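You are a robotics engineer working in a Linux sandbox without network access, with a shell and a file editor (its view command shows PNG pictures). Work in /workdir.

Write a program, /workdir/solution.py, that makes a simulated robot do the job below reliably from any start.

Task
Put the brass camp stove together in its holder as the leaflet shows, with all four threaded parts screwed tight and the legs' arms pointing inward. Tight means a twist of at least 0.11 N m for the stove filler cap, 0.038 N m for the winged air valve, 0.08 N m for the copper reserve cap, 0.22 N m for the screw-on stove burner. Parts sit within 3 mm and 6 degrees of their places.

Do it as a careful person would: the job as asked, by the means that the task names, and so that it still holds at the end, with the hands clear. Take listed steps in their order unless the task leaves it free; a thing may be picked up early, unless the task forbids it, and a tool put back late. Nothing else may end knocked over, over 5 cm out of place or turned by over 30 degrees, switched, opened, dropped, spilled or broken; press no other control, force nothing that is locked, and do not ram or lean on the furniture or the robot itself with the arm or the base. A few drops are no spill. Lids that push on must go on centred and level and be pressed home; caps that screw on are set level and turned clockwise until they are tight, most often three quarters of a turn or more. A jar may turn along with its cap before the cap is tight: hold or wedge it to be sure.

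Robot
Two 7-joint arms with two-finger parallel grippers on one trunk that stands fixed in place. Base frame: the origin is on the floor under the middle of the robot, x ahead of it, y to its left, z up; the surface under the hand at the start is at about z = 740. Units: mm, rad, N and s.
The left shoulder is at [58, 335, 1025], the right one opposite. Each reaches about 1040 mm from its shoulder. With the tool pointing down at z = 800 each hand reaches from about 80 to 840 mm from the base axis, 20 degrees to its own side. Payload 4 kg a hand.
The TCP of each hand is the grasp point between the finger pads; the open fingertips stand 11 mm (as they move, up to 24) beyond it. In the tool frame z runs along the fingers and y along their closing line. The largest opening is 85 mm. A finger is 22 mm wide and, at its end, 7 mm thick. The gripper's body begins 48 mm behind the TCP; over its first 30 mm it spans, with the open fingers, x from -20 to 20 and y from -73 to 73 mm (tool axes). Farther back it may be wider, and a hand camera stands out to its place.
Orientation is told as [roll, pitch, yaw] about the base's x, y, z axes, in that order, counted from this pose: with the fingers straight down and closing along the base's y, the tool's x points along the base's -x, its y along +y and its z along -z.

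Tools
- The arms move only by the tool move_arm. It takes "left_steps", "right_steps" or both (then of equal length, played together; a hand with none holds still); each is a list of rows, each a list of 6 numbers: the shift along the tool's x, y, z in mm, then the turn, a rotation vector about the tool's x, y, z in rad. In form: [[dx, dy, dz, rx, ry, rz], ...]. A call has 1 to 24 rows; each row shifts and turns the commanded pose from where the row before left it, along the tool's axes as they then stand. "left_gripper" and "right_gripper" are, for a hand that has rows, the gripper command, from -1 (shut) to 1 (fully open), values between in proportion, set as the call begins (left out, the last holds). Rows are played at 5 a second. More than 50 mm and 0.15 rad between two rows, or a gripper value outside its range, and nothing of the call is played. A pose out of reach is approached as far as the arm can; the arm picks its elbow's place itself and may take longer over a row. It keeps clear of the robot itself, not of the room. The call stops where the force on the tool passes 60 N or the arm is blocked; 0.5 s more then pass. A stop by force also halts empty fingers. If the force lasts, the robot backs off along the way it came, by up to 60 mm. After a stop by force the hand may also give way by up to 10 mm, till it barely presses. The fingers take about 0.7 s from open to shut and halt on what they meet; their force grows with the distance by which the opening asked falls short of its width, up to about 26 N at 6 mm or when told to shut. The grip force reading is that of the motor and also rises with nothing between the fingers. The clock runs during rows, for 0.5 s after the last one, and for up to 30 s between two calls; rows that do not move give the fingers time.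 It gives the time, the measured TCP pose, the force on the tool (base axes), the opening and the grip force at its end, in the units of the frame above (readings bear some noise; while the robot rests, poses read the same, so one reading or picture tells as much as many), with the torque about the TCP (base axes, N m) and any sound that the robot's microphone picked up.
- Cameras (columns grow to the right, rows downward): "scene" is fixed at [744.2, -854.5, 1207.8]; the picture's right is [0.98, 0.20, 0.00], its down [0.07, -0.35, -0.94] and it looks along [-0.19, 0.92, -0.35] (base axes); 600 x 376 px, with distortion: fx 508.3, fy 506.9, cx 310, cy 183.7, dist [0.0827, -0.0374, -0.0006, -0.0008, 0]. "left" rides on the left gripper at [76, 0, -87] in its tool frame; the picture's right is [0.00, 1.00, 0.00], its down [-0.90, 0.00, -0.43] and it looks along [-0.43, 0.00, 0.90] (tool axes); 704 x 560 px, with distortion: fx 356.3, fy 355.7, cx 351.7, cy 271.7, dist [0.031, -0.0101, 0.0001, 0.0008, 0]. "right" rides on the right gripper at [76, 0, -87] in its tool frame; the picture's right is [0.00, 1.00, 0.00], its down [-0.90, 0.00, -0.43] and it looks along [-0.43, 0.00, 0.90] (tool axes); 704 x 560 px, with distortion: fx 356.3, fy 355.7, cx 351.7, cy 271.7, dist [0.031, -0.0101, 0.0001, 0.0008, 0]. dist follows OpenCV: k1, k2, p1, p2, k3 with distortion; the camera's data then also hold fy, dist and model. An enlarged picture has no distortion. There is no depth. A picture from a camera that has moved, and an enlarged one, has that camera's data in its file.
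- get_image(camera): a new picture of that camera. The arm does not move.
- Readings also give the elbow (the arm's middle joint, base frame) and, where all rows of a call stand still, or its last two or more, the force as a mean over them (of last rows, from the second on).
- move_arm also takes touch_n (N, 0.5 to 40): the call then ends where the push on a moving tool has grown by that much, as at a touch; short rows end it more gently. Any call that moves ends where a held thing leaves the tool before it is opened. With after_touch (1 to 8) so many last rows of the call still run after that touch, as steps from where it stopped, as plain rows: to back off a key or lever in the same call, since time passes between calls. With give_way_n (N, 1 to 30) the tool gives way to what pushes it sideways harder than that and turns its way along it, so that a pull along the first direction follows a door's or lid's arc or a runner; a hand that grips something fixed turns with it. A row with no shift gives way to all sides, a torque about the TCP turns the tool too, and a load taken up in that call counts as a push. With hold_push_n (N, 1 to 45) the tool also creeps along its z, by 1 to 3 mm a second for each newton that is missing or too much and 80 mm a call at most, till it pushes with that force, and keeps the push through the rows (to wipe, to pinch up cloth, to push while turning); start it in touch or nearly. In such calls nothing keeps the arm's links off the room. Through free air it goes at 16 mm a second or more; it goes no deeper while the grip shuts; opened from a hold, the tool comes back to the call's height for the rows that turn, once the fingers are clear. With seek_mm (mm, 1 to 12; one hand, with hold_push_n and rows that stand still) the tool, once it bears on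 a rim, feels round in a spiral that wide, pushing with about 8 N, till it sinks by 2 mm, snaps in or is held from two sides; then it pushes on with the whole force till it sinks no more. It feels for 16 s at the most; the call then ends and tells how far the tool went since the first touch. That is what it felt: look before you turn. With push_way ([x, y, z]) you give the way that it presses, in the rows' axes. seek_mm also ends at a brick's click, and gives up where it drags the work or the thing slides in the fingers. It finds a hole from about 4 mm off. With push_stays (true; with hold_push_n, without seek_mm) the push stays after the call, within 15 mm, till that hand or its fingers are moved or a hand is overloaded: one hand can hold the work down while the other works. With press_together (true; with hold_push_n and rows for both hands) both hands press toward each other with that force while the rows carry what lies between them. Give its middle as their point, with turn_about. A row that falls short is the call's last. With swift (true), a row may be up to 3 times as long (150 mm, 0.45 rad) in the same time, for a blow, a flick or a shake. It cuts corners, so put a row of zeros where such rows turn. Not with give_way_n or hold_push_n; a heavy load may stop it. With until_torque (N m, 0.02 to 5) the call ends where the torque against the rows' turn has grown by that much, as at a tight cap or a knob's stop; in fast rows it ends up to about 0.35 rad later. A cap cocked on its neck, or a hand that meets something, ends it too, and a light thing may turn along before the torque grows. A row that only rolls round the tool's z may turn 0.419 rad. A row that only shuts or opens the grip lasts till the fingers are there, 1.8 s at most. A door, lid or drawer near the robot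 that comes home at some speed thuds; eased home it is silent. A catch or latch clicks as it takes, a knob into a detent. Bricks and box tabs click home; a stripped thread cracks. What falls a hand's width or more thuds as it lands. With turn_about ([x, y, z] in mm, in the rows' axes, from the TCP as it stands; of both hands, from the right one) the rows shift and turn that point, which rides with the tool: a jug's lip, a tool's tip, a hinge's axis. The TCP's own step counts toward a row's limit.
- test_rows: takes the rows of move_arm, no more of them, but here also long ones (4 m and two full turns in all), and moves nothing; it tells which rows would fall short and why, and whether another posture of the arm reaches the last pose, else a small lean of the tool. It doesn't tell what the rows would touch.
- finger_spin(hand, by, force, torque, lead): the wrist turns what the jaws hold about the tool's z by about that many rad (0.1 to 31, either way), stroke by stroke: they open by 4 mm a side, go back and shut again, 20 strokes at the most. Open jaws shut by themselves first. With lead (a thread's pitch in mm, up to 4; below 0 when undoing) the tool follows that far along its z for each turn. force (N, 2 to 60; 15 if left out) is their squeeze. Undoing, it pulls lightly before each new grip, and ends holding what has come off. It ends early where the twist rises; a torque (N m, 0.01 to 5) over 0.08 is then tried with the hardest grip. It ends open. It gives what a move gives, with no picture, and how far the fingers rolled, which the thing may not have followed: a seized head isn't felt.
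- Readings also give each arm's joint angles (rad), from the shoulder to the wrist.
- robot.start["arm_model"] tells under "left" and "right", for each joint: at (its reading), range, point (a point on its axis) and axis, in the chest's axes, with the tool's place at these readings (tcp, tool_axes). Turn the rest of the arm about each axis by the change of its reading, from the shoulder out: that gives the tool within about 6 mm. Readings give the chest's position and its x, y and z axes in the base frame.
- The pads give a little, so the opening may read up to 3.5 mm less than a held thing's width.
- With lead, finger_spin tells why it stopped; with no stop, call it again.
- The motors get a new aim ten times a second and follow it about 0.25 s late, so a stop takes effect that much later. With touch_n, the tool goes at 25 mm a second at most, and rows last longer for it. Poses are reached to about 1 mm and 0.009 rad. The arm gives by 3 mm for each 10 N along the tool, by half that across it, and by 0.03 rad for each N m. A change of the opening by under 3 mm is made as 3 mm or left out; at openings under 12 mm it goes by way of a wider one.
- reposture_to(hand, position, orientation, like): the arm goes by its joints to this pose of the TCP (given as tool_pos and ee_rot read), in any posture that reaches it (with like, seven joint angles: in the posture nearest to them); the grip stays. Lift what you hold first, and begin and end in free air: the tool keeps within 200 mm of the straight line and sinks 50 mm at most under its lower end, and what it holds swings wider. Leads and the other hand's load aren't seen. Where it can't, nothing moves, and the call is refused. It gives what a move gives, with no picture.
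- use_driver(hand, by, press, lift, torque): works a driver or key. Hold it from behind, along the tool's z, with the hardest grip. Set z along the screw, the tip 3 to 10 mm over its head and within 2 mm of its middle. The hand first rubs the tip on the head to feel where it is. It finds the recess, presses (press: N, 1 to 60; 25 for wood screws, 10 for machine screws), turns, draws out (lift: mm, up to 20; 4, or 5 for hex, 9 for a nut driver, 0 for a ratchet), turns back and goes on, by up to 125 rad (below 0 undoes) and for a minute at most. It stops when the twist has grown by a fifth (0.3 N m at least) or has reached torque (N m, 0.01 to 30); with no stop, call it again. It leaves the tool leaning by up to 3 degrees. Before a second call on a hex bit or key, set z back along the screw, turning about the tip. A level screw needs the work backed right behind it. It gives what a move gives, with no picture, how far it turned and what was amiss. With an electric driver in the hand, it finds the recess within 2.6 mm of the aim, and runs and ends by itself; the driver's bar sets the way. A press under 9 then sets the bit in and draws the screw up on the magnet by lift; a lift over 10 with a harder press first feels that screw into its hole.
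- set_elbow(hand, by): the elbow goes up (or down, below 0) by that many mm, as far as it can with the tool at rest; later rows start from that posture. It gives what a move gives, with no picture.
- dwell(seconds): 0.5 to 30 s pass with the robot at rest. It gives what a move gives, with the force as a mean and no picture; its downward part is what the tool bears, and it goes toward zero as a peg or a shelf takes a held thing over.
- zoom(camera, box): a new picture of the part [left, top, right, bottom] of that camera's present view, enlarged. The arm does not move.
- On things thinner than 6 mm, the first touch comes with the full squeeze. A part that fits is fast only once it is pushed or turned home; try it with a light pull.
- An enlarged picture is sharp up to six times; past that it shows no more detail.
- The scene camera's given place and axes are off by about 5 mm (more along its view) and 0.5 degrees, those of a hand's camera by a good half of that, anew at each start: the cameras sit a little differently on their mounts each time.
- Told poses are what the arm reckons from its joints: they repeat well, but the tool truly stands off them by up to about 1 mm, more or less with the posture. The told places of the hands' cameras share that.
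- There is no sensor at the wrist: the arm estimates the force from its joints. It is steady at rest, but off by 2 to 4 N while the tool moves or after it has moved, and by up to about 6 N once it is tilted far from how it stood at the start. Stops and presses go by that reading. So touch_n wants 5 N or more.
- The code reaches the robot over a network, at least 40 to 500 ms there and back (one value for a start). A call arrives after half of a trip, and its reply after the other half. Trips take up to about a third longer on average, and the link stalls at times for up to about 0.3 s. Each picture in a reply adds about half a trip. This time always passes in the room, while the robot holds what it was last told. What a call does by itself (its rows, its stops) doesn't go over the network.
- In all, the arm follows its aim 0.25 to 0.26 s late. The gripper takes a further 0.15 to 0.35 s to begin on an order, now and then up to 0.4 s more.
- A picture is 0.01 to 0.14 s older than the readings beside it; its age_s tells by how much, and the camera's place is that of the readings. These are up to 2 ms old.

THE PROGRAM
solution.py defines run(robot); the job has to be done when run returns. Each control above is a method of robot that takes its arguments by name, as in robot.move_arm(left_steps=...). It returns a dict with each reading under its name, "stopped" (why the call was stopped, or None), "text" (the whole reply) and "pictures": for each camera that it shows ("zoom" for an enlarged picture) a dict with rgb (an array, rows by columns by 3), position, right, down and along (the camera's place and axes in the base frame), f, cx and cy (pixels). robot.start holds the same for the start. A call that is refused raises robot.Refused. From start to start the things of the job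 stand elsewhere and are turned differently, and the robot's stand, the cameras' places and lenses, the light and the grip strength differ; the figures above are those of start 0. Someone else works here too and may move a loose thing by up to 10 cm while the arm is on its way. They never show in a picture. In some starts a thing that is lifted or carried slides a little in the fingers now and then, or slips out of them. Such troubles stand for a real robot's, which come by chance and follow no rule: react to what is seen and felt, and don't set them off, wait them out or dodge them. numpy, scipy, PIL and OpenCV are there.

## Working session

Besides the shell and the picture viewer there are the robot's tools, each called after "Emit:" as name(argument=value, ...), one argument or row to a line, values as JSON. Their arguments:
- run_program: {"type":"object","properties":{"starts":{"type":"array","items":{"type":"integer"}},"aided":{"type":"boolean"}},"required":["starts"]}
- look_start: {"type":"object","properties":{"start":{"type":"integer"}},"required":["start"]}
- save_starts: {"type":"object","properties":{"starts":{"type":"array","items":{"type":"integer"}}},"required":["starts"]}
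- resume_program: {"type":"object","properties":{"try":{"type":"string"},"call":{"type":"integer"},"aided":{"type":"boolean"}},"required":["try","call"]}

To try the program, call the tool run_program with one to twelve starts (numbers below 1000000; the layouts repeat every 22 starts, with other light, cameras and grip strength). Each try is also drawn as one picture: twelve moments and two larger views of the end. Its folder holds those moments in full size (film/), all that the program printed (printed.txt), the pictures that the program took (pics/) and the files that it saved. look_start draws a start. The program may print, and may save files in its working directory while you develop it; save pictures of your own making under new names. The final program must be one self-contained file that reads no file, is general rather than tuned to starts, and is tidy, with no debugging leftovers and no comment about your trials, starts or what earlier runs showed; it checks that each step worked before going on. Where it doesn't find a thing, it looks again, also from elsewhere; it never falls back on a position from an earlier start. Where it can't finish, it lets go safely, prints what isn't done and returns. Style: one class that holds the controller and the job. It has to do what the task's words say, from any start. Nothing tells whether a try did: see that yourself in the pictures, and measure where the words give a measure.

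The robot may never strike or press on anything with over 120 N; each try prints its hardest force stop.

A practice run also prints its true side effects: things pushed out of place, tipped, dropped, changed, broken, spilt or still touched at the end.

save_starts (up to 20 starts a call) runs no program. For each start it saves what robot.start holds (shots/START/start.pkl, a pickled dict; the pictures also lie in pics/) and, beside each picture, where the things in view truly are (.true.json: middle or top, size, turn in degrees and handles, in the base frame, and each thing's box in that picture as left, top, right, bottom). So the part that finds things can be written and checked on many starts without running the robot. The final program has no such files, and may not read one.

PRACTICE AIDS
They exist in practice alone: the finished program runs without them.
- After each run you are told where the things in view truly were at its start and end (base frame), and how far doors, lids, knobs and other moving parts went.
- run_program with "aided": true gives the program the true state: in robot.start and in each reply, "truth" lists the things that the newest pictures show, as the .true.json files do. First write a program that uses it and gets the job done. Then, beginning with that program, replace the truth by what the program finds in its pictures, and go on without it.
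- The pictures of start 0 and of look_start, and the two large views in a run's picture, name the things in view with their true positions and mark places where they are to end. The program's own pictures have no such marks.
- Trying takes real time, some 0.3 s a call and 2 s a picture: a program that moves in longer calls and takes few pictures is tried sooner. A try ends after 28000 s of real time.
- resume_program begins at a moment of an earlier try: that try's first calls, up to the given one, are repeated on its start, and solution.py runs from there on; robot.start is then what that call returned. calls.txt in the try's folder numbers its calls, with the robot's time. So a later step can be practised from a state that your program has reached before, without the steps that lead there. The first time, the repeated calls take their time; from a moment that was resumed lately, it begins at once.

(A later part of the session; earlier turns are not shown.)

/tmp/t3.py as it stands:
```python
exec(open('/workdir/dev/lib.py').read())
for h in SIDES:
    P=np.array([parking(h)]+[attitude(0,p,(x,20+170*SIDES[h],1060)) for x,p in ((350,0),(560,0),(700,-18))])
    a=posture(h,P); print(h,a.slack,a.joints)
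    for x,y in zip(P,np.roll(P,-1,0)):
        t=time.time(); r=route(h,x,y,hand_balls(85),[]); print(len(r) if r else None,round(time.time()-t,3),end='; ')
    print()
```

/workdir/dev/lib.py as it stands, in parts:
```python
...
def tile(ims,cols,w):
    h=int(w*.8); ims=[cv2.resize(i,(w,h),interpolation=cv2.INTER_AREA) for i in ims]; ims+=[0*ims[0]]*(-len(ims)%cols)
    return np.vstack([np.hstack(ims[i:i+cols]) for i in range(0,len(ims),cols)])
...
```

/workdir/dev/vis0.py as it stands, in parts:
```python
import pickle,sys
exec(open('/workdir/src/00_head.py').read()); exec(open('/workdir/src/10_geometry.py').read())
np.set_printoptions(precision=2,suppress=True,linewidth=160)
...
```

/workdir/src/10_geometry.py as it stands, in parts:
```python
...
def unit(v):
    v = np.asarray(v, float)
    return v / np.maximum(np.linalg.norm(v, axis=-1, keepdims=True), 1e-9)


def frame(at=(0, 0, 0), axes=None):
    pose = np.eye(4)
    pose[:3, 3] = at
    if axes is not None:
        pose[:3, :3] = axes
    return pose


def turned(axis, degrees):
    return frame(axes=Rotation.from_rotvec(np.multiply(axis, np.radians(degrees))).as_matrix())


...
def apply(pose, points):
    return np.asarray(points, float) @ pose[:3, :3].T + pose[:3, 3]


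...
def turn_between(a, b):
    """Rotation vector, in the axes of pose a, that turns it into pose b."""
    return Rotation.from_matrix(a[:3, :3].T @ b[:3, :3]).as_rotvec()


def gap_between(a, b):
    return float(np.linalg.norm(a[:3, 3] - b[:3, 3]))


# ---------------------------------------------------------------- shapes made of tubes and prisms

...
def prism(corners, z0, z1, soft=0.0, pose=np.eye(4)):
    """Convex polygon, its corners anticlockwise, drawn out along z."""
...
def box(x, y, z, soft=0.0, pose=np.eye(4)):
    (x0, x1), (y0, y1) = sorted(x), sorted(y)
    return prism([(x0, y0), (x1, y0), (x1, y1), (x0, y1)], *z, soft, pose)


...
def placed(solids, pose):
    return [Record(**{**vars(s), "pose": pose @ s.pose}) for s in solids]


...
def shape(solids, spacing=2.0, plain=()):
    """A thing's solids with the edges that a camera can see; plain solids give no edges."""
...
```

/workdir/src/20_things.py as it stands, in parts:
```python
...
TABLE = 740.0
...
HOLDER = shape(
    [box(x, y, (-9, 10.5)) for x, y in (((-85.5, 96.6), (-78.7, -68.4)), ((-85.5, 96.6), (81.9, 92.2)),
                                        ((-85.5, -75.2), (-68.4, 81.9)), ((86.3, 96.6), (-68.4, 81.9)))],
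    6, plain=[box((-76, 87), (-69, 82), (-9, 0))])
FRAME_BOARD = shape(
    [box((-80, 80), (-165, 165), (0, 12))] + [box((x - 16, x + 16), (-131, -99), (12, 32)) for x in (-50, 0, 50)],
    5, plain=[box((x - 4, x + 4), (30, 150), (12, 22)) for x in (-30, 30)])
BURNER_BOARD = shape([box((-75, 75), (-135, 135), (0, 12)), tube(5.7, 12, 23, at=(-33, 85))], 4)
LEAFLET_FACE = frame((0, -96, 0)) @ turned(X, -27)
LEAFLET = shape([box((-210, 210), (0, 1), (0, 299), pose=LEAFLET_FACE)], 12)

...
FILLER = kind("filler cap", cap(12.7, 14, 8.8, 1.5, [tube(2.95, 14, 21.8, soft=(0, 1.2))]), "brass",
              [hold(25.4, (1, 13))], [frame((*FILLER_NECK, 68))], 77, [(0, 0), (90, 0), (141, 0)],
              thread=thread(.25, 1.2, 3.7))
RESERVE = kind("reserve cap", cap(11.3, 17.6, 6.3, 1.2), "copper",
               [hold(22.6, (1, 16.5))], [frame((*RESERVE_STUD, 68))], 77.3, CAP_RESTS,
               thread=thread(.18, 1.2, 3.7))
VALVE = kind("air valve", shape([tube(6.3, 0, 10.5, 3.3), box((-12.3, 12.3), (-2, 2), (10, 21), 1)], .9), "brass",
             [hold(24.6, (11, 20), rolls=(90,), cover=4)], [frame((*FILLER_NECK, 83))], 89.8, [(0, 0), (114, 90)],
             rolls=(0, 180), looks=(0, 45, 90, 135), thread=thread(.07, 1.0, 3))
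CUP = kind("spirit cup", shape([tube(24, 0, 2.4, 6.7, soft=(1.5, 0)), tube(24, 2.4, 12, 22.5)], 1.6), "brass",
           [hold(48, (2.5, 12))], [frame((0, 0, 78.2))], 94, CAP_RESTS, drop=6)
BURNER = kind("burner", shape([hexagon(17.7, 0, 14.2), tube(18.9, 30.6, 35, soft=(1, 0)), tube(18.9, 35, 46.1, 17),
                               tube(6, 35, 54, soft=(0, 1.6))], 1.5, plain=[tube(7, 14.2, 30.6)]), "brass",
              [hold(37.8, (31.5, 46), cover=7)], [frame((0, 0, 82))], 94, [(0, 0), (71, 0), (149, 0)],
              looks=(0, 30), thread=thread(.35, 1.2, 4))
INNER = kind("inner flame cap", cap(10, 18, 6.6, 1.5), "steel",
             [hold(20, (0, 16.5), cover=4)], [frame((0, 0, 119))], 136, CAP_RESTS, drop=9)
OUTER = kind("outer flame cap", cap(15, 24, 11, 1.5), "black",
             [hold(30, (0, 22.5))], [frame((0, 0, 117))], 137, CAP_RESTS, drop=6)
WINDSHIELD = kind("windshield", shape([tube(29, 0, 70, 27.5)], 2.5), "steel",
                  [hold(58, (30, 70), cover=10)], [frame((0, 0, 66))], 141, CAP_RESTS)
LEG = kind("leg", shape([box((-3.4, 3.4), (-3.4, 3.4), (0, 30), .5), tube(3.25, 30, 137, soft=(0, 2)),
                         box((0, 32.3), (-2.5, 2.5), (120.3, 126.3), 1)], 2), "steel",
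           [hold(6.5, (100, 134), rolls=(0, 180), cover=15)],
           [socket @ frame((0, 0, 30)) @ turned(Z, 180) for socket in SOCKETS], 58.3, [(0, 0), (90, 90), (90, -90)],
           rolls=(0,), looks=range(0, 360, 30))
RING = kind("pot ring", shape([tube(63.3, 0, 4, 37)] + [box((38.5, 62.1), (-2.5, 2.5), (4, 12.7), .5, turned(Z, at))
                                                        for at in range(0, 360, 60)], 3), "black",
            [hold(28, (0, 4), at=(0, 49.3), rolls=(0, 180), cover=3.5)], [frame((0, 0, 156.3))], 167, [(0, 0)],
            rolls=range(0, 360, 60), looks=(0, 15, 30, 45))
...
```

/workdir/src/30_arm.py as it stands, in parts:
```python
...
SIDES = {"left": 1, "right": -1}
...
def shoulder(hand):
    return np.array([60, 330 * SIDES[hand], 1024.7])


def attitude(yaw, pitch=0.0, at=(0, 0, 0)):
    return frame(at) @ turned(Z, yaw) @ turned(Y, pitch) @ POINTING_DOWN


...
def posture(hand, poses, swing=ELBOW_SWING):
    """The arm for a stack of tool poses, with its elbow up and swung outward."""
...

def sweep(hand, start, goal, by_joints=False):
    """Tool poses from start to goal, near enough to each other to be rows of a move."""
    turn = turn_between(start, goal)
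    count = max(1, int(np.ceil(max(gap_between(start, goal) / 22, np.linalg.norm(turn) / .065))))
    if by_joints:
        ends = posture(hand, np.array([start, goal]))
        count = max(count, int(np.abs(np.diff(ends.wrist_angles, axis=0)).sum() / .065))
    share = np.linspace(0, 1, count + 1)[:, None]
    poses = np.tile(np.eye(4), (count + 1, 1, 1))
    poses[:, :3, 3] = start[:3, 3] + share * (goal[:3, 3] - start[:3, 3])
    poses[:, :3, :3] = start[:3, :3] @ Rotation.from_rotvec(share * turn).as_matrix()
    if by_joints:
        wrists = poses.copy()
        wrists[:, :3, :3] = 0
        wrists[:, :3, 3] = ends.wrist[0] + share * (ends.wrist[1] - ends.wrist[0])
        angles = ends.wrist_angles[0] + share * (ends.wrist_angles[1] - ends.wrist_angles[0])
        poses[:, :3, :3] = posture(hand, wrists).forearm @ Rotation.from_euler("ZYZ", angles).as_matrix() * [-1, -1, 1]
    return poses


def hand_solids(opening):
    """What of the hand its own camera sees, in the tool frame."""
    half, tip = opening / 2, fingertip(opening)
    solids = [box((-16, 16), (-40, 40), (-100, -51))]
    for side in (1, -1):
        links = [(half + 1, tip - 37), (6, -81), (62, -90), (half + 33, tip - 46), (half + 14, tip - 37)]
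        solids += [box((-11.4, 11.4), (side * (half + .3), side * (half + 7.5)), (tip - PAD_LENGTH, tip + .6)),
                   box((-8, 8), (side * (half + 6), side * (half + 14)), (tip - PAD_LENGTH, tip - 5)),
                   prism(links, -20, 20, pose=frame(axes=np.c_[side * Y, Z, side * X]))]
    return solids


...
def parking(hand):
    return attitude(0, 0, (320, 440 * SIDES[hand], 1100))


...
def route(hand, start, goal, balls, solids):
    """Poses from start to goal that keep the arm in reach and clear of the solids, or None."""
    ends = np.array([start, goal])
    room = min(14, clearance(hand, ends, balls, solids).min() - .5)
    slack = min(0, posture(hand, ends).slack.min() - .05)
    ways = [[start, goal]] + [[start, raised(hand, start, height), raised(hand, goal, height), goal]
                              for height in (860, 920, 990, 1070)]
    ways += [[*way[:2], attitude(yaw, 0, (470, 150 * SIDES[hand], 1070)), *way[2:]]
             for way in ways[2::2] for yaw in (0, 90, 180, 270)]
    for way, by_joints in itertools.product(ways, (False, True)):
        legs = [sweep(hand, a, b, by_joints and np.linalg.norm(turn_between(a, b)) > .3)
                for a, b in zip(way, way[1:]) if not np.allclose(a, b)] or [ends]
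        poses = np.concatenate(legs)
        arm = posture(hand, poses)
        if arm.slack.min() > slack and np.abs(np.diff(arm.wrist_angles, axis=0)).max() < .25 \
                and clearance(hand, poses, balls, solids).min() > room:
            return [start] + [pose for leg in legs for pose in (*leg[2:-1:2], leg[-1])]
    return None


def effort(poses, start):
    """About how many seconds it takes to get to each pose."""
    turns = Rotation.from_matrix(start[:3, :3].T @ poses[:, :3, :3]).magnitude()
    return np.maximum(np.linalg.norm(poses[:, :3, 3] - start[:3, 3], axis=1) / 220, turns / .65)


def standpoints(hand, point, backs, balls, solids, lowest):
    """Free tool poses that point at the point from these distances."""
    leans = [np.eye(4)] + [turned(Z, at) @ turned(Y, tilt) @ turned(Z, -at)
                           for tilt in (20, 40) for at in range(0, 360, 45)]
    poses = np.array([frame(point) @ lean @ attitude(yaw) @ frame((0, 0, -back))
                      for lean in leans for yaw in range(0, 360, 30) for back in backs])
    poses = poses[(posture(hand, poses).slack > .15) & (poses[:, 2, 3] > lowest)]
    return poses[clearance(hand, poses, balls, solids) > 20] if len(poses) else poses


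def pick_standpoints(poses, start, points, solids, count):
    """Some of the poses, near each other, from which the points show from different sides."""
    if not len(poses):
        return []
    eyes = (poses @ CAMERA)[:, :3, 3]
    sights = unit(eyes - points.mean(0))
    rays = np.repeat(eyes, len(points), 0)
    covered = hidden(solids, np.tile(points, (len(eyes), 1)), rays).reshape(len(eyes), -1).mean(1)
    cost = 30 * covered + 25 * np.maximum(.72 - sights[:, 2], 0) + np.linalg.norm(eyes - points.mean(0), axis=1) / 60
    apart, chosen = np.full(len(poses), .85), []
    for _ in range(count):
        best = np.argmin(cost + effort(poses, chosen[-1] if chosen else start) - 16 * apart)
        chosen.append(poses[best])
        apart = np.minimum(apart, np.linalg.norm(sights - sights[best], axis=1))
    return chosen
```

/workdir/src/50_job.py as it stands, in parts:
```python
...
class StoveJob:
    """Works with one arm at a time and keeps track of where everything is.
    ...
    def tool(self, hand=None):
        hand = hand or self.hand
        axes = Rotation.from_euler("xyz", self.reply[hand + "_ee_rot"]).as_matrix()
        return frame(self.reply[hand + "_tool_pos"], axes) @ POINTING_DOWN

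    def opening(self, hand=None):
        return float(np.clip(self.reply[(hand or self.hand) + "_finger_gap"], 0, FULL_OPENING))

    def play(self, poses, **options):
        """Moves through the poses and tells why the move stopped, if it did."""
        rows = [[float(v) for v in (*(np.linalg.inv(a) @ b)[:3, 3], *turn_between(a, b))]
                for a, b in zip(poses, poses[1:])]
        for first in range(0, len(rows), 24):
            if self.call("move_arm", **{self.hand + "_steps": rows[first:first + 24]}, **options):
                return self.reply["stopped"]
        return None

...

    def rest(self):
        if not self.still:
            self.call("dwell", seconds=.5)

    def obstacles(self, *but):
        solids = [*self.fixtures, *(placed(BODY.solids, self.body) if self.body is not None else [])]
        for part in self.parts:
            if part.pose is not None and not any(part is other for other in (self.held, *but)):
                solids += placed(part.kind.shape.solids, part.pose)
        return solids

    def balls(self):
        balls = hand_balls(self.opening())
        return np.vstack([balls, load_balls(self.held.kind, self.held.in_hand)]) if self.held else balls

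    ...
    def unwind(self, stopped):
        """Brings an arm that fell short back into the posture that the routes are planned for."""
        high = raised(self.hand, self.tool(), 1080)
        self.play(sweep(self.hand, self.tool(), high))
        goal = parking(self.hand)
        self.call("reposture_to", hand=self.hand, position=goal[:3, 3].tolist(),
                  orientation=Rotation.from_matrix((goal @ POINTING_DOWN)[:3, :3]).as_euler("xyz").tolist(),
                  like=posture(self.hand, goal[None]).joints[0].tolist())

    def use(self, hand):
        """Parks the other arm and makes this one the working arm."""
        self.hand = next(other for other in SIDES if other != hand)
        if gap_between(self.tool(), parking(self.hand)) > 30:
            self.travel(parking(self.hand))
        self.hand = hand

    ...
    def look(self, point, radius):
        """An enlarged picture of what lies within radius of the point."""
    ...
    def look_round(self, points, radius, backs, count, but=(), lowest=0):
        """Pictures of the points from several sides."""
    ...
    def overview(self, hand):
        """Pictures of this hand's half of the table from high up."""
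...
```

```bash
cd /workdir; python3 - <<'E'
s=open('src/30_arm.py').read()
old=s[s.index('def sweep'):s.index('def hand_solids')]
new='''def sweep(hand, start, goal, by_joints):
    """Tool poses from start to goal; by_joints, the wrist turns the way its joints' ranges allow."""
    ends = posture(hand, np.array([start, goal]))
    turn = np.linalg.norm(np.diff(ends.wrist_angles, axis=0) if by_joints else turn_between(start, goal))
    poses = between(start, goal, int(max(gap_between(start, goal) / 22, turn / .065)) + 1)
    if by_joints:
        wrists = np.zeros_like(poses)
        wrists[:, :3, 3] = np.linspace(*ends.wrist, len(poses))
        bends = Rotation.from_euler("ZYZ", np.linspace(*ends.wrist_angles, len(poses))).as_matrix()
        poses[:, :3, :3] = posture(hand, wrists).forearm @ bends * [-1, -1, 1]
    return poses


'''
s=s.replace(old,new).replace("attitude(0, 0, (320, 440 * SIDES[hand], 1100))","attitude(60 * SIDES[hand], 0, (320, 440 * SIDES[hand], 1100))")
open('src/30_arm.py','w').write(s)
s=open('src/10_geometry.py').read()
s=s.replace('''# ---------------------------------------------------------------- shapes made''','''def between(a, b, count):
    """Evenly spaced poses that lead from a to b in so many steps."""
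    poses = np.tile(np.eye(4), (count + 1, 1, 1))
    poses[:, :3, 3] = np.linspace(a[:3, 3], b[:3, 3], count + 1)
    poses[:, :3, :3] = a[:3, :3] @ Rotation.from_rotvec(np.linspace(0, turn_between(a, b), count + 1)).as_matrix()
    return poses


# ---------------------------------------------------------------- shapes made''')
open('src/10_geometry.py','w').write(s)
s=open('src/20_things.py').read()
s=s.replace("LEAFLET = shape([box((-210, 210), (0, 1), (0, 299), pose=LEAFLET_FACE)], 12)",
'''LEAFLET = shape([box((-210, 210), (0, 1), (0, 299), pose=LEAFLET_FACE)], 12,
                plain=[prism([(-93, 0), (96, 0), (41, 262)], -208, 208, pose=frame(axes=np.c_[Y, Z, X]))])''')
open('src/20_things.py','w').write(s)
s=open('src/50_job.py').read()
old=s[s.index('    def play'):s.index('    def rest')]
new='''    def play(self, poses, step=48, **options):
        """Moves from where the tool is through the poses and tells why it stopped, if it did."""
        rows = []
        for start, goal in zip([self.tool(), *poses], poses):
            count = int(max(gap_between(start, goal) / step, np.linalg.norm(turn_between(start, goal)) / .145)) + 1
            way = between(start, goal, count)
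            rows += [[*(np.linalg.inv(a) @ b)[:3, 3].tolist(), *turn_between(a, b).tolist()]
                     for a, b in zip(way, way[1:])]
        for first in range(0, len(rows), 24):
            if self.call("move_arm", **{self.hand + "_steps": rows[first:first + 24]}, **options):
                break
        return self.reply["stopped"]

'''
s=s.replace(old,new).replace("self.play(sweep(self.hand, self.tool(), high))","self.play([high])")
open('src/50_job.py','w').write(s)
s=open('src/30_arm.py').read()
s=s.replace("return [start] + [pose for leg","return [pose for leg")
open('src/30_arm.py','w').write(s)
E
cat > dev/wrap.py <<'E'


# ================= development only
import pickle, time, traceback
np.set_printoptions(precision=2, suppress=True, linewidth=170)
LOG = []
NAMES = {'stove filler cap': FILLER, 'copper reserve cap': RESERVE, 'winged air valve': VALVE, 'spirit cup': CUP,
         'screw-on stove burner': BURNER, 'inner flame cap': INNER, 'black outer flame cap': OUTER,
         'stove windshield': WINDSHIELD, 'stove leg': LEG, 'iron pot ring': RING}
CALLS = [0]; TAG = ['']
_call, _snap, _travel = StoveJob.call, StoveJob.snap, StoveJob.travel
def call(self, control, **a):
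    out = _call(self, control, **a); CALLS[0] += 1
    if out: print('  stop', CALLS[0], control, out)
    return out
def snap(self, box):
    v = _snap(self, box)
    LOG.append(dict(tag=TAG[0], call=CALLS[0], hand=self.hand, tool=self.tool(), opening=self.opening(), mount=self.mounts[self.hand], truth=self.reply.get('truth')))
    v.index = len(LOG) - 1
    return v
def swivel(job):
    h = job.hand; T = job.tool(); S = shoulder(h); n = unit(T[:3, 3] - 309.5 * T[:3, 2] - S); e0 = unit(Z - n * n[2]); E = np.array(job.reply[h + '_elbow']) - S
    return round(float(np.arctan2(E @ np.cross(e0, n) * SIDES[h], E @ e0)), 2)
StoveJob.call, StoveJob.snap = call, snap
def flush():
    pickle.dump(LOG, open('log.pkl', 'wb'))
E
cat > dev/gather.py <<'E'
def travel(self, goal):
    t = self.reply['t']; _travel(self, goal)
    print(' go', self.hand[0], goal[:3, 3].round(), 'dt', round(self.reply['t'] - t, 1), 'err', round(gap_between(goal, self.tool()), 1), 'sw', swivel(self), np.array(self.reply[self.hand + '_joint angles']))
StoveJob.travel = travel
_unwind = StoveJob.unwind
def unwind(self, stopped):
    print('UNWIND', stopped, self.reply['text'][-300:], self.reply[self.hand + '_joint angles']); _unwind(self, stopped)
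StoveJob.unwind = unwind
def run(robot):
    t0 = time.time(); job = StoveJob(robot); views = []
    try:
        TAG[0] = 'over'
        for h in ('left', 'right'): job.overview(h)
        T = []
        for t in robot.start['truth'] + [t for l in LOG for t in l['truth']]:
            if not any(t['name'] == u['name'] and np.linalg.norm(np.subtract(t['centre'], u['centre'])) < 10 for u in T): T.append(t)
        pickle.dump(T, open('truth.pkl', 'wb'))
        sol = {}
        for i, t in enumerate(T):
            c = np.array(t['centre']); P = frame((*c[:2], TABLE)) @ turned(Z, t['yaw'])
            if t['name'] == 'brass stove body': job.body = P @ frame((-6.1, -6.75, 9)); sol[i] = placed(HOLDER.solids, job.body)
            elif t['name'] == 'stove leaflet': sol[i] = placed(LEAFLET.solids, P)
            elif t['name'] == 'stove frame board': sol[i] = placed(FRAME_BOARD.solids, P)
            elif t['name'] == 'stove burner board': sol[i] = placed(BURNER_BOARD.solids, P)
            else: sol[i] = [box((-t['size'][0] / 2, t['size'][0] / 2), (-t['size'][1] / 2, t['size'][1] / 2), np.array(t['foot_top_z']) - TABLE, pose=P)]
        job.fixtures = [s for v in sol.values() for s in v]
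        for h in ('right', 'left'):
            job.use(h); TAG[0] = 'cal'
            job.look_round(apply(job.body, [[0, 0, 100], [30, 0, 80], [-30, 0, 80]]), 105, (110, 170, 260), 4, lowest=925)
        legs = 0
        for i, t in sorted(enumerate(T), key=lambda e: -e[1]['centre'][1]):
            if t['name'] in NAMES:
                legs += t['name'] == 'stove leg'
                if t['name'] == 'stove leg' and legs != 2: continue
                c = np.array(t['centre']); k = NAMES[t['name']]
                job.use('left' if c[1] > -20 else 'right'); TAG[0] = t['name']
                obst = [s for j, v in sol.items() if j != i for s in v]
                pts = c + np.array([[0, 0, 3], [6, 0, 3], [-6, 0, 3], [0, 6, 3], [0, -6, 3]])
                poses = standpoints(job.hand, c, (k.size + 85, k.size + 140), job.balls(), job.obstacles(), 0)
                for pose in pick_standpoints(poses, job.tool(), pts, obst, 3):
                    job.travel(pose); job.look(c, k.size + 22)
    except Exception:
        traceback.print_exc()
    flush()
    for _ in range(1): print('.' * 600)
    print('real', round(time.time() - t0), 'sim', job.reply['t'])
E
cat > build.sh <<'E'
#!/bin/sh
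# build.sh [dev files...]
cd /workdir; cat src/[0-8]*.py "$@" > solution.py; python3 -m py_compile solution.py
E
chmod +x build.sh; ./build.sh dev/wrap.py dev/gather.py; python3 /tmp/t3.py | grep -v '\['
```

```text
9 0.003; 5 0.002; 4 0.002; 11 0.002; 
9 0.002; 5 0.002; 4 0.002; 11 0.002; 
```

Emit:
run_program(
  starts=[0,13],
  aided=true,
)

```text
start 0: the program ran to its end; ended at 292 s after 158 calls; force stops 0; side effects: none; picture: runs/010_start0/film.png
truly, at the start (base frame, mm): spirit cup middle [523.0, -96.0, 746.0], turned -8.0 degrees; inner flame cap middle [821.0, 16.0, 750.0], turned -40.0 degrees; black outer flame cap middle [906.0, -68.0, 755.0], turned -75.0 degrees; stove windshield middle [414.0, 151.0, 787.0], turned -41.0 degrees; stove leg middle [364.0, 110.0, 820.0], turned -131.0 degrees; stove leg middle [402.0, 77.0, 820.0], turned -131.0 degrees; stove leg middle [439.0, 44.0, 820.0], turned -131.0 degrees; iron pot ring middle [526.0, 218.0, 768.0], turned -41.0 degrees; stove filler cap middle [513.0, -177.0, 751.0], turned -140.0 degrees; winged air valve middle [703.0, 121.0, 746.0], turned -3.0 degrees; copper reserve cap middle [831.0, -43.0, 761.0], turned 127.0 degrees; screw-on stove burner middle [587.0, -255.0, 758.0], turned -78.0 degrees; stove frame board middle [467.0, 150.0, 756.0], turned -41.0 degrees; brass stove body middle [610.0, 22.0, 796.0], turned -45.0 degrees; stove leaflet middle [794.0, 253.0, 873.0], turned -50.0 degrees; stove burner board middle [731.0, -118.0, 751.0], turned -45.0 degrees
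truly, at the end (base frame, mm): spirit cup middle [523.0, -96.0, 746.0], turned -8.0 degrees; inner flame cap middle [821.0, 16.0, 750.0], turned -40.0 degrees; black outer flame cap middle [906.0, -68.0, 755.0], turned -75.0 degrees; stove windshield middle [414.0, 151.0, 787.0], turned -41.0 degrees; stove leg middle [364.0, 110.0, 820.0], turned -131.0 degrees; stove leg middle [402.0, 77.0, 820.0], turned -131.0 degrees; stove leg middle [439.0, 44.0, 820.0], turned -131.0 degrees; iron pot ring middle [526.0, 218.0, 768.0], turned -41.0 degrees; stove filler cap middle [513.0, -177.0, 751.0], turned -140.0 degrees; winged air valve middle [703.0, 121.0, 746.0], turned -3.0 degrees; copper reserve cap middle [831.0, -43.0, 761.0], turned 127.0 degrees; screw-on stove burner middle [587.0, -255.0, 758.0], turned -78.0 degrees; stove burner board middle [731.0, -118.0, 751.0], turned -45.0 degrees; brass stove body middle [610.0, 22.0, 796.0], turned -45.0 degrees
0.06  0.43 -1.33  2.04  0.9   1.06  1.44]
 go l [472. 147. 938.] dt 15.6 err 0.8 sw -0.03 [ 0.12  0.74  0.08  1.37 -0.55  1.56 -2.51]
 go l [797.  40. 843.] dt 2.7 err 1.1 sw -0.1 [ 0.35  1.17  0.17  0.59 -0.36  1.1  -2.29]
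 go l [787.  16. 843.] dt 8.6 err 0.5 sw 0.26 [ 0.41  1.18 -0.21  0.57  0.39  1.11  1.5 ]
 go l [797.  40. 843.] dt 3.8 err 0.9 sw 0.28 [ 0.25  1.18 -0.24  0.57  0.07  1.08  0.19]
 go l [ 320.  440. 1100.] dt 5.1 err 3.0 sw -0.05 [-1.   -0.07 -0.55  1.74 -0.04  1.47  2.55]
 go r [786. -88. 837.] dt 4.4 err 2.2 sw 0.22 [ 0.06  0.98 -0.23  1.26 -0.57  0.4   1.4 ]
 go r [767. -43. 837.] dt 3.1 err 1.3 sw -0.41 [ 0.78  0.98  0.53  1.33 -0.2   0.3   1.13]
 go r [797. -43. 854.] dt 2.1 err 0.9 sw -0.45 [ 0.56  1.16  0.54  0.62 -0.4   1.1   0.76]
 go r [839. -68. 835.] dt 1.6 err 0.5 sw -0.62 [ 0.72  1.13  0.72  1.07 -0.67  0.48  0.98]
 go r [ 859. -115.  835.] dt 3.3 err 0.6 sw -0.34 [ 0.27  1.14  0.42  0.91 -1.15  0.82  0.52]
 go r [839. -68. 835.] dt 3.5 err 1.6 sw -1.02 [ 0.84  1.26  1.12  1.07 -1.19  0.66 -1.4 ]
 go r [523. -58. 849.] dt 3.0 err 1.8 sw -1.07 [ 1.19  1.15  1.24  1.25 -0.71  1.45 -1.67]
 go r [452. -96. 830.] dt 20.7 err 1.5 sw -0.06 [0.98 0.59 0.14 2.33 2.04 0.5  1.84]
 go r [ 523. -134.  849.] dt 17.0 err 1.2 sw -0.53 [ 0.7   0.76  0.82  1.75 -1.03  1.1  -0.99]
 go r [ 513. -212.  847.] dt 1.4 err 0.4 sw -0.52 [ 0.55  0.73  0.83  1.82 -1.01  1.13 -0.8 ]
 go r [ 513. -112.  829.] dt 2.9 err 1.1 sw -1.07 [ 1.21  1.27  1.18  1.19 -0.44  1.48 -1.82]
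 go r [ 548. -177.  847.] dt 3.2 err 0.4 sw -0.5 [ 0.53  0.98  0.64  1.14 -0.54  1.54 -0.43]
 go r [ 615. -227.  865.] dt 1.7 err 0.7 sw -0.61 [ 0.54  1.06  0.73  0.9  -0.39  1.6  -0.51]
 go r [ 535. -203.  845.] dt 3.3 err 0.6 sw -0.91 [ 1.38  1.02  1.19  1.94 -0.49  0.51 -1.19]
 go r [ 587. -294.  865.] dt 2.8 err 1.7 sw -0.49 [ 0.27  0.81  0.72  1.5  -0.88  1.27 -0.87]
........................................................................................................................................................................................................................................................................................................................................................................................................................................................................................................................................................................................................................
real 232 sim 292.1

start 13: the program ran to its end; ended at 25 s after 26 calls; force stops 0; side effects: none; picture: runs/010_start13/film.png
truly, at the start (base frame, mm): spirit cup middle [381.0, 134.0, 758.0], turned -177.0 degrees; inner flame cap middle [569.0, -248.0, 749.0], turned 11.0 degrees; black outer flame cap middle [568.0, -81.0, 758.0], turned -36.0 degrees; stove windshield middle [357.0, -50.0, 781.0], turned 24.0 degrees; stove leg middle [295.0, 109.0, 820.0], turned -132.0 degrees; stove leg middle [332.0, 75.0, 820.0], turned -132.0 degrees; stove leg middle [369.0, 42.0, 820.0], turned -132.0 degrees; iron pot ring middle [458.0, 215.0, 768.0], turned -42.0 degrees; stove filler cap middle [424.0, -91.0, 751.0], turned 103.0 degrees; winged air valve middle [509.0, -210.0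, 746.0], turned -75.0 degrees; copper reserve cap middle [498.0, -144.0, 749.0], turned -118.0 degrees; screw-on stove burner middle [839.0, -105.0, 758.0], turned -177.0 degrees; stove frame board middle [398.0, 148.0, 756.0], turned -42.0 degrees; brass stove body middle [575.0, 57.0, 796.0], turned -45.0 degrees; stove burner board middle [678.0, -97.0, 751.0], turned -44.0 degrees; stove leaflet middle [752.0, 262.0, 873.0], turned -50.0 degrees
truly, at the end (base frame, mm): spirit cup middle [381.0, 134.0, 758.0], turned -177.0 degrees; inner flame cap middle [569.0, -248.0, 749.0], turned 11.0 degrees; black outer flame cap middle [568.0, -81.0, 758.0], turned -36.0 degrees; stove windshield middle [357.0, -50.0, 781.0], turned 24.0 degrees; stove leg middle [295.0, 109.0, 820.0], turned -132.0 degrees; stove leg middle [332.0, 75.0, 820.0], turned -132.0 degrees; stove leg middle [369.0, 42.0, 820.0], turned -132.0 degrees; iron pot ring middle [458.0, 215.0, 768.0], turned -42.0 degrees; stove filler cap middle [424.0, -91.0, 751.0], turned 103.0 degrees; winged air valve middle [509.0, -210.0, 746.0], turned -75.0 degrees; copper reserve cap middle [498.0, -144.0, 749.0], turned -118.0 degrees; screw-on stove burner middle [839.0, -105.0, 758.0], turned -177.0 degrees; stove burner board middle [678.0, -97.0, 751.0], turned -44.0 degrees; brass stove body middle [575.0, 57.0, 796.0], turned -45.0 degrees; green t-shirt middle [1021.0, -17.0, 775.0], its own corners (two of the hem, then the upper outer ends) [[967.0, 43.0, 742.0], [1034.0, 2.0, 741.0], [963.0, -98.0, 741.0], [1030.0, 78.0, 743.0]], the middle of its top edge [1049.0, -119.0, 742.0], 17% lying open
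 go r [ 320. -440. 1100.] dt 2.5 err 0.8 sw 0.01 [-0.53 -0.07 -0.11  1.75 -0.01  1.46  2.52]
 go l [ 350.  190. 1060.] dt 1.2 err 0.6 sw 0.07 [-0.16  0.07 -0.65  1.76  0.04  1.33  2.65]
 go l [ 560.  190. 1060.] dt 2.7 err 1.7 sw 0.38 [-0.02  0.57 -0.57  1.11  0.29  1.53  2.66]
 go l [ 700.  190. 1060.] dt 1.7 err 1.0 sw 0.4 [ 0.03  0.68 -0.51  0.95  0.45  1.29  2.68]
 go l [ 320.  440. 1100.] dt 3.8 err 2.9 sw -0.01 [-0.63 -0.07 -0.2   1.76 -0.02  1.45  2.52]
 go r [ 350. -150. 1060.] dt 2.6 err 1.2 sw 0.12 [ 0.02  0.13 -0.61  1.71  0.08  1.33  2.5 ]
 go r [ 560. -150. 1060.] dt 1.9 err 0.9 sw 0.4 [ 0.07  0.61 -0.56  1.06  0.3   1.55  2.59]
 go r [ 700. -150. 1060.] dt 1.9 err 0.7 sw 0.41 [ 0.12  0.72 -0.5   0.89  0.47  1.33  2.63]
Traceback (most recent call last):
  File "solution.py", line 846, in run
    c = np.array(t['centre']); P = frame((*c[:2], TABLE)) @ turned(Z, t['yaw'])
                                                                      ~^^^^^^^
KeyError: 'yaw'
........................................................................................................................................................................................................................................................................................................................................................................................................................................................................................................................................................................................................................
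real 21 sim 24.8
```

```bash
cd /workdir; grep -v '^\.\.\.' runs/010_start0/printed.txt | cut -c1-700 | head -60
```

```text
 go r [ 320. -440. 1100.] dt 2.4 err 0.8 sw 0.01 [-0.49 -0.07 -0.07  1.75 -0.01  1.46  2.51]
 go l [ 350.  190. 1060.] dt 1.6 err 0.1 sw 0.31 [-0.7   0.22 -1.36  1.75  0.23  1.35  2.44]
 go l [ 560.  190. 1060.] dt 2.2 err 0.9 sw 0.73 [-0.19  0.7  -1.03  1.1   0.58  1.63  2.47]
 go l [ 700.  190. 1060.] dt 2.0 err 0.6 sw 0.76 [-0.12  0.79 -0.96  0.94  0.81  1.41  2.53]
 go l [ 320.  440. 1100.] dt 3.5 err 2.7 sw -0.12 [-1.38 -0.09 -0.86  1.74 -0.07  1.45  2.62]
 go r [ 350. -150. 1060.] dt 2.6 err 0.2 sw 0.1 [ 0.05  0.12 -0.56  1.71  0.07  1.33  2.52]
 go r [ 560. -150. 1060.] dt 2.1 err 1.5 sw 0.37 [ 0.09  0.6  -0.52  1.06  0.28  1.55  2.61]
 go r [ 700. -150. 1060.] dt 2.0 err 1.4 sw 0.37 [ 0.13  0.71 -0.46  0.89  0.44  1.32  2.64]
 go r [601. -16. 939.] dt 2.2 err 1.7 sw 0.51 [ 0.07  0.83 -0.64  1.16  0.18  1.09  2.57]
 go r [574.  48. 939.] dt 2.8 err 0.5 sw 0.08 [ 0.78  0.88 -0.05  0.9   0.4   1.39  1.21]
 go r [601.  22. 946.] dt 3.6 err 0.6 sw -0.05 [ 0.61  0.91  0.11  0.75 -0.09  1.49 -0.02]
 go r [601. -88. 966.] dt 3.1 err 0.7 sw 0.12 [ 0.    0.69 -0.13  1.38 -0.69  1.1   0.22]
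 go r [ 320. -440. 1100.] dt 5.1 err 1.6 sw -0.0 [-0.6  -0.07 -0.18  1.75 -0.02  1.46  2.52]
 go l [574.  48. 939.] dt 3.1 err 0.7 sw 0.52 [-0.03  0.67 -0.79  1.53  0.54  0.81  1.22]
 go l [628.  48. 939.] dt 3.0 err 0.6 sw 0.57 [ 0.18  1.08 -0.57  0.57  0.16  1.68  0.56]
 go l [601.  59. 939.] dt 5.0 err 0.4 sw 0.09 [ 0.25  0.71 -0.09  1.24 -0.31  1.11 -1.75]
 go l [628.  48. 939.] dt 2.5 err 1.2 sw 0.28 [ 0.25  1.05 -0.25  0.56 -0.11  1.68 -0.91]
 go l [562. 182. 908.] dt 1.8 err 1.6 sw 0.11 [ 0.33  0.86 -0.1   1.03  0.21  1.57 -0.96]
 go l [526. 269. 908.] dt 3.0 err 1.3 sw 0.05 [-0.13  0.54 -0.05  1.67 -0.38  1.   -1.27]
 go l [490. 182. 908.] dt 15.1 err 0.8 sw 0.65 [-0.1   0.69 -1.04  1.81  1.03  1.22  2.31]
 go l [414. 196. 910.] dt 19.7 err 0.8 sw -0.02 [ 0.16  0.33  0.11  2.04 -0.54  0.83 -2.3 ]
 go l [459. 151. 910.] dt 8.6 err 0.9 sw 0.73 [-0.14  0.88 -0.94  1.39  0.45  1.48  1.28]
 go l [330.  67. 929.] dt 4.5 err 0.9 sw 0.68 [ 0.62  0.76 -1.02  1.85  1.02  1.66  1.62]
 go l [668. 121. 841.] dt 16.8 err 0.9 sw 0.03 [ 0.39  0.78 -0.01  1.45  0.25  0.6  -2.14]
 go l [703. 121. 847.] dt 4.3 err 1.0 sw 0.59 [ 0.15  1.14 -0.6   0.7   0.54  1.41  0.  ]
 go l [679.  97. 841.] dt 3.5 err 0.8 sw 0.61 [ 0.24  1.05 -0.68  1.07  0.99  1.26  1.11]
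 go l [455.  77. 964.] dt 2.2 err 1.0 sw 0.79 [ 0.02  0.87 -1.01  1.2   0.44  1.63  1.16]
 go l [349.  77. 964.] dt 2.9 err 0.5 sw 0.52 [-0.06  0.43 -1.33  2.04  0.9   1.06  1.44]
 go l [472. 147. 938.] dt 15.6 err 0.8 sw -0.03 [ 0.12  0.74  0.08  1.37 -0.55  1.56 -2.51]
 go l [797.  40. 843.] dt 2.7 err 1.1 sw -0.1 [ 0.35  1.17  0.17  0.59 -0.36  1.1  -2.29]
 go l [787.  16. 843.] dt 8.6 err 0.5 sw 0.26 [ 0.41  1.18 -0.21  0.57  0.39  1.11  1.5 ]
 go l [797.  40. 843.] dt 3.8 err 0.9 sw 0.28 [ 0.25  1.18 -0.24  0.57  0.07  1.08  0.19]
 go l [ 320.  440. 1100.] dt 5.1 err 3.0 sw -0.05 [-1.   -0.07 -0.55  1.74 -0.04  1.47  2.55]
 go r [786. -88. 837.] dt 4.4 err 2.2 sw 0.22 [ 0.06  0.98 -0.23  1.26 -0.57  0.4   1.4 ]
 go r [767. -43. 837.] dt 3.1 err 1.3 sw -0.41 [ 0.78  0.98  0.53  1.33 -0.2   0.3   1.13]
 go r [797. -43. 854.] dt 2.1 err 0.9 sw -0.45 [ 0.56  1.16  0.54  0.62 -0.4   1.1   0.76]
 go r [839. -68. 835.] dt 1.6 err 0.5 sw -0.62 [ 0.72  1.13  0.72  1.07 -0.67  0.48  0.98]
 go r [ 859. -115.  835.] dt 3.3 err 0.6 sw -0.34 [ 0.27  1.14  0.42  0.91 -1.15  0.82  0.52]
 go r [839. -68. 835.] dt 3.5 err 1.6 sw -1.02 [ 0.84  1.26  1.12  1.07 -1.19  0.66 -1.4 ]
 go r [523. -58. 849.] dt 3.0 err 1.8 sw -1.07 [ 1.19  1.15  1.24  1.25 -0.71  1.45 -1.67]
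 go r [452. -96. 830.] dt 20.7 err 1.5 sw -0.06 [0.98 0.59 0.14 2.33 2.04 0.5  1.84]
 go r [ 523. -134.  849.] dt 17.0 err 1.2 sw -0.53 [ 0.7   0.76  0.82  1.75 -1.03  1.1  -0.99]
 go r [ 513. -212.  847.] dt 1.4 err 0.4 sw -0.52 [ 0.55  0.73  0.83  1.82 -1.01  1.13 -0.8 ]
 go r [ 513. -112.  829.] dt 2.9 err 1.1 sw -1.07 [ 1.21  1.27  1.18  1.19 -0.44  1.48 -1.82]
 go r [ 548. -177.  847.] dt 3.2 err 0.4 sw -0.5 [ 0.53  0.98  0.64  1.14 -0.54  1.54 -0.43]
 go r [ 615. -227.  865.] dt 1.7 err 0.7 sw -0.61 [ 0.54  1.06  0.73  0.9  -0.39  1.6  -0.51]
 go r [ 535. -203.  845.] dt 3.3 err 0.6 sw -0.91 [ 1.38  1.02  1.19  1.94 -0.49  0.51 -1.19]
 go r [ 587. -294.  865.] dt 2.8 err 1.7 sw -0.49 [ 0.27  0.81  0.72  1.5  -0.88  1.27 -0.87]
real 232 sim 292.1
```

```bash
cd /workdir; python3 - <<'E'
s=open('src/30_arm.py').read()
old=s[s.index('def effort'):s.index('def standpoints')]
new='''def effort(hand, poses, start):
    """About how many seconds it takes to get to each pose."""
    turns = Rotation.from_matrix(start[:3, :3].T @ poses[:, :3, :3]).magnitude()
    winding = np.abs(posture(hand, poses).wrist_angles - posture(hand, start[None]).wrist_angles).max(1)
    return np.max([np.linalg.norm(poses[:, :3, 3] - start[:3, 3], axis=1) / 150, turns / .5, winding / .5], axis=0)


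'''
s=s.replace(old,new).replace("def pick_standpoints(poses,","def pick_standpoints(hand, poses,").replace("effort(poses, chosen","effort(hand, poses, chosen")
open('src/30_arm.py','w').write(s)
s=open('src/50_job.py').read().replace("pick_standpoints(poses","pick_standpoints(self.hand, poses"); open('src/50_job.py','w').write(s)
s=open('dev/gather.py').read().replace("pick_standpoints(poses","pick_standpoints(job.hand, poses").replace("StoveJob.travel = travel\n","")
s=s.replace("            if not any(t['name']","            if 'yaw' in t and not any(t['name']").replace("    for _ in range(1): print('.' * 600)\n","")
s=s.replace("        legs = 0\n","        legs = 0\n        if not CLOSE: T = []\n")
open('dev/gather.py','w').write('CLOSE = True\n'+s)
E
./build.sh dev/wrap.py dev/gather.py
```

```text
(no output)
```

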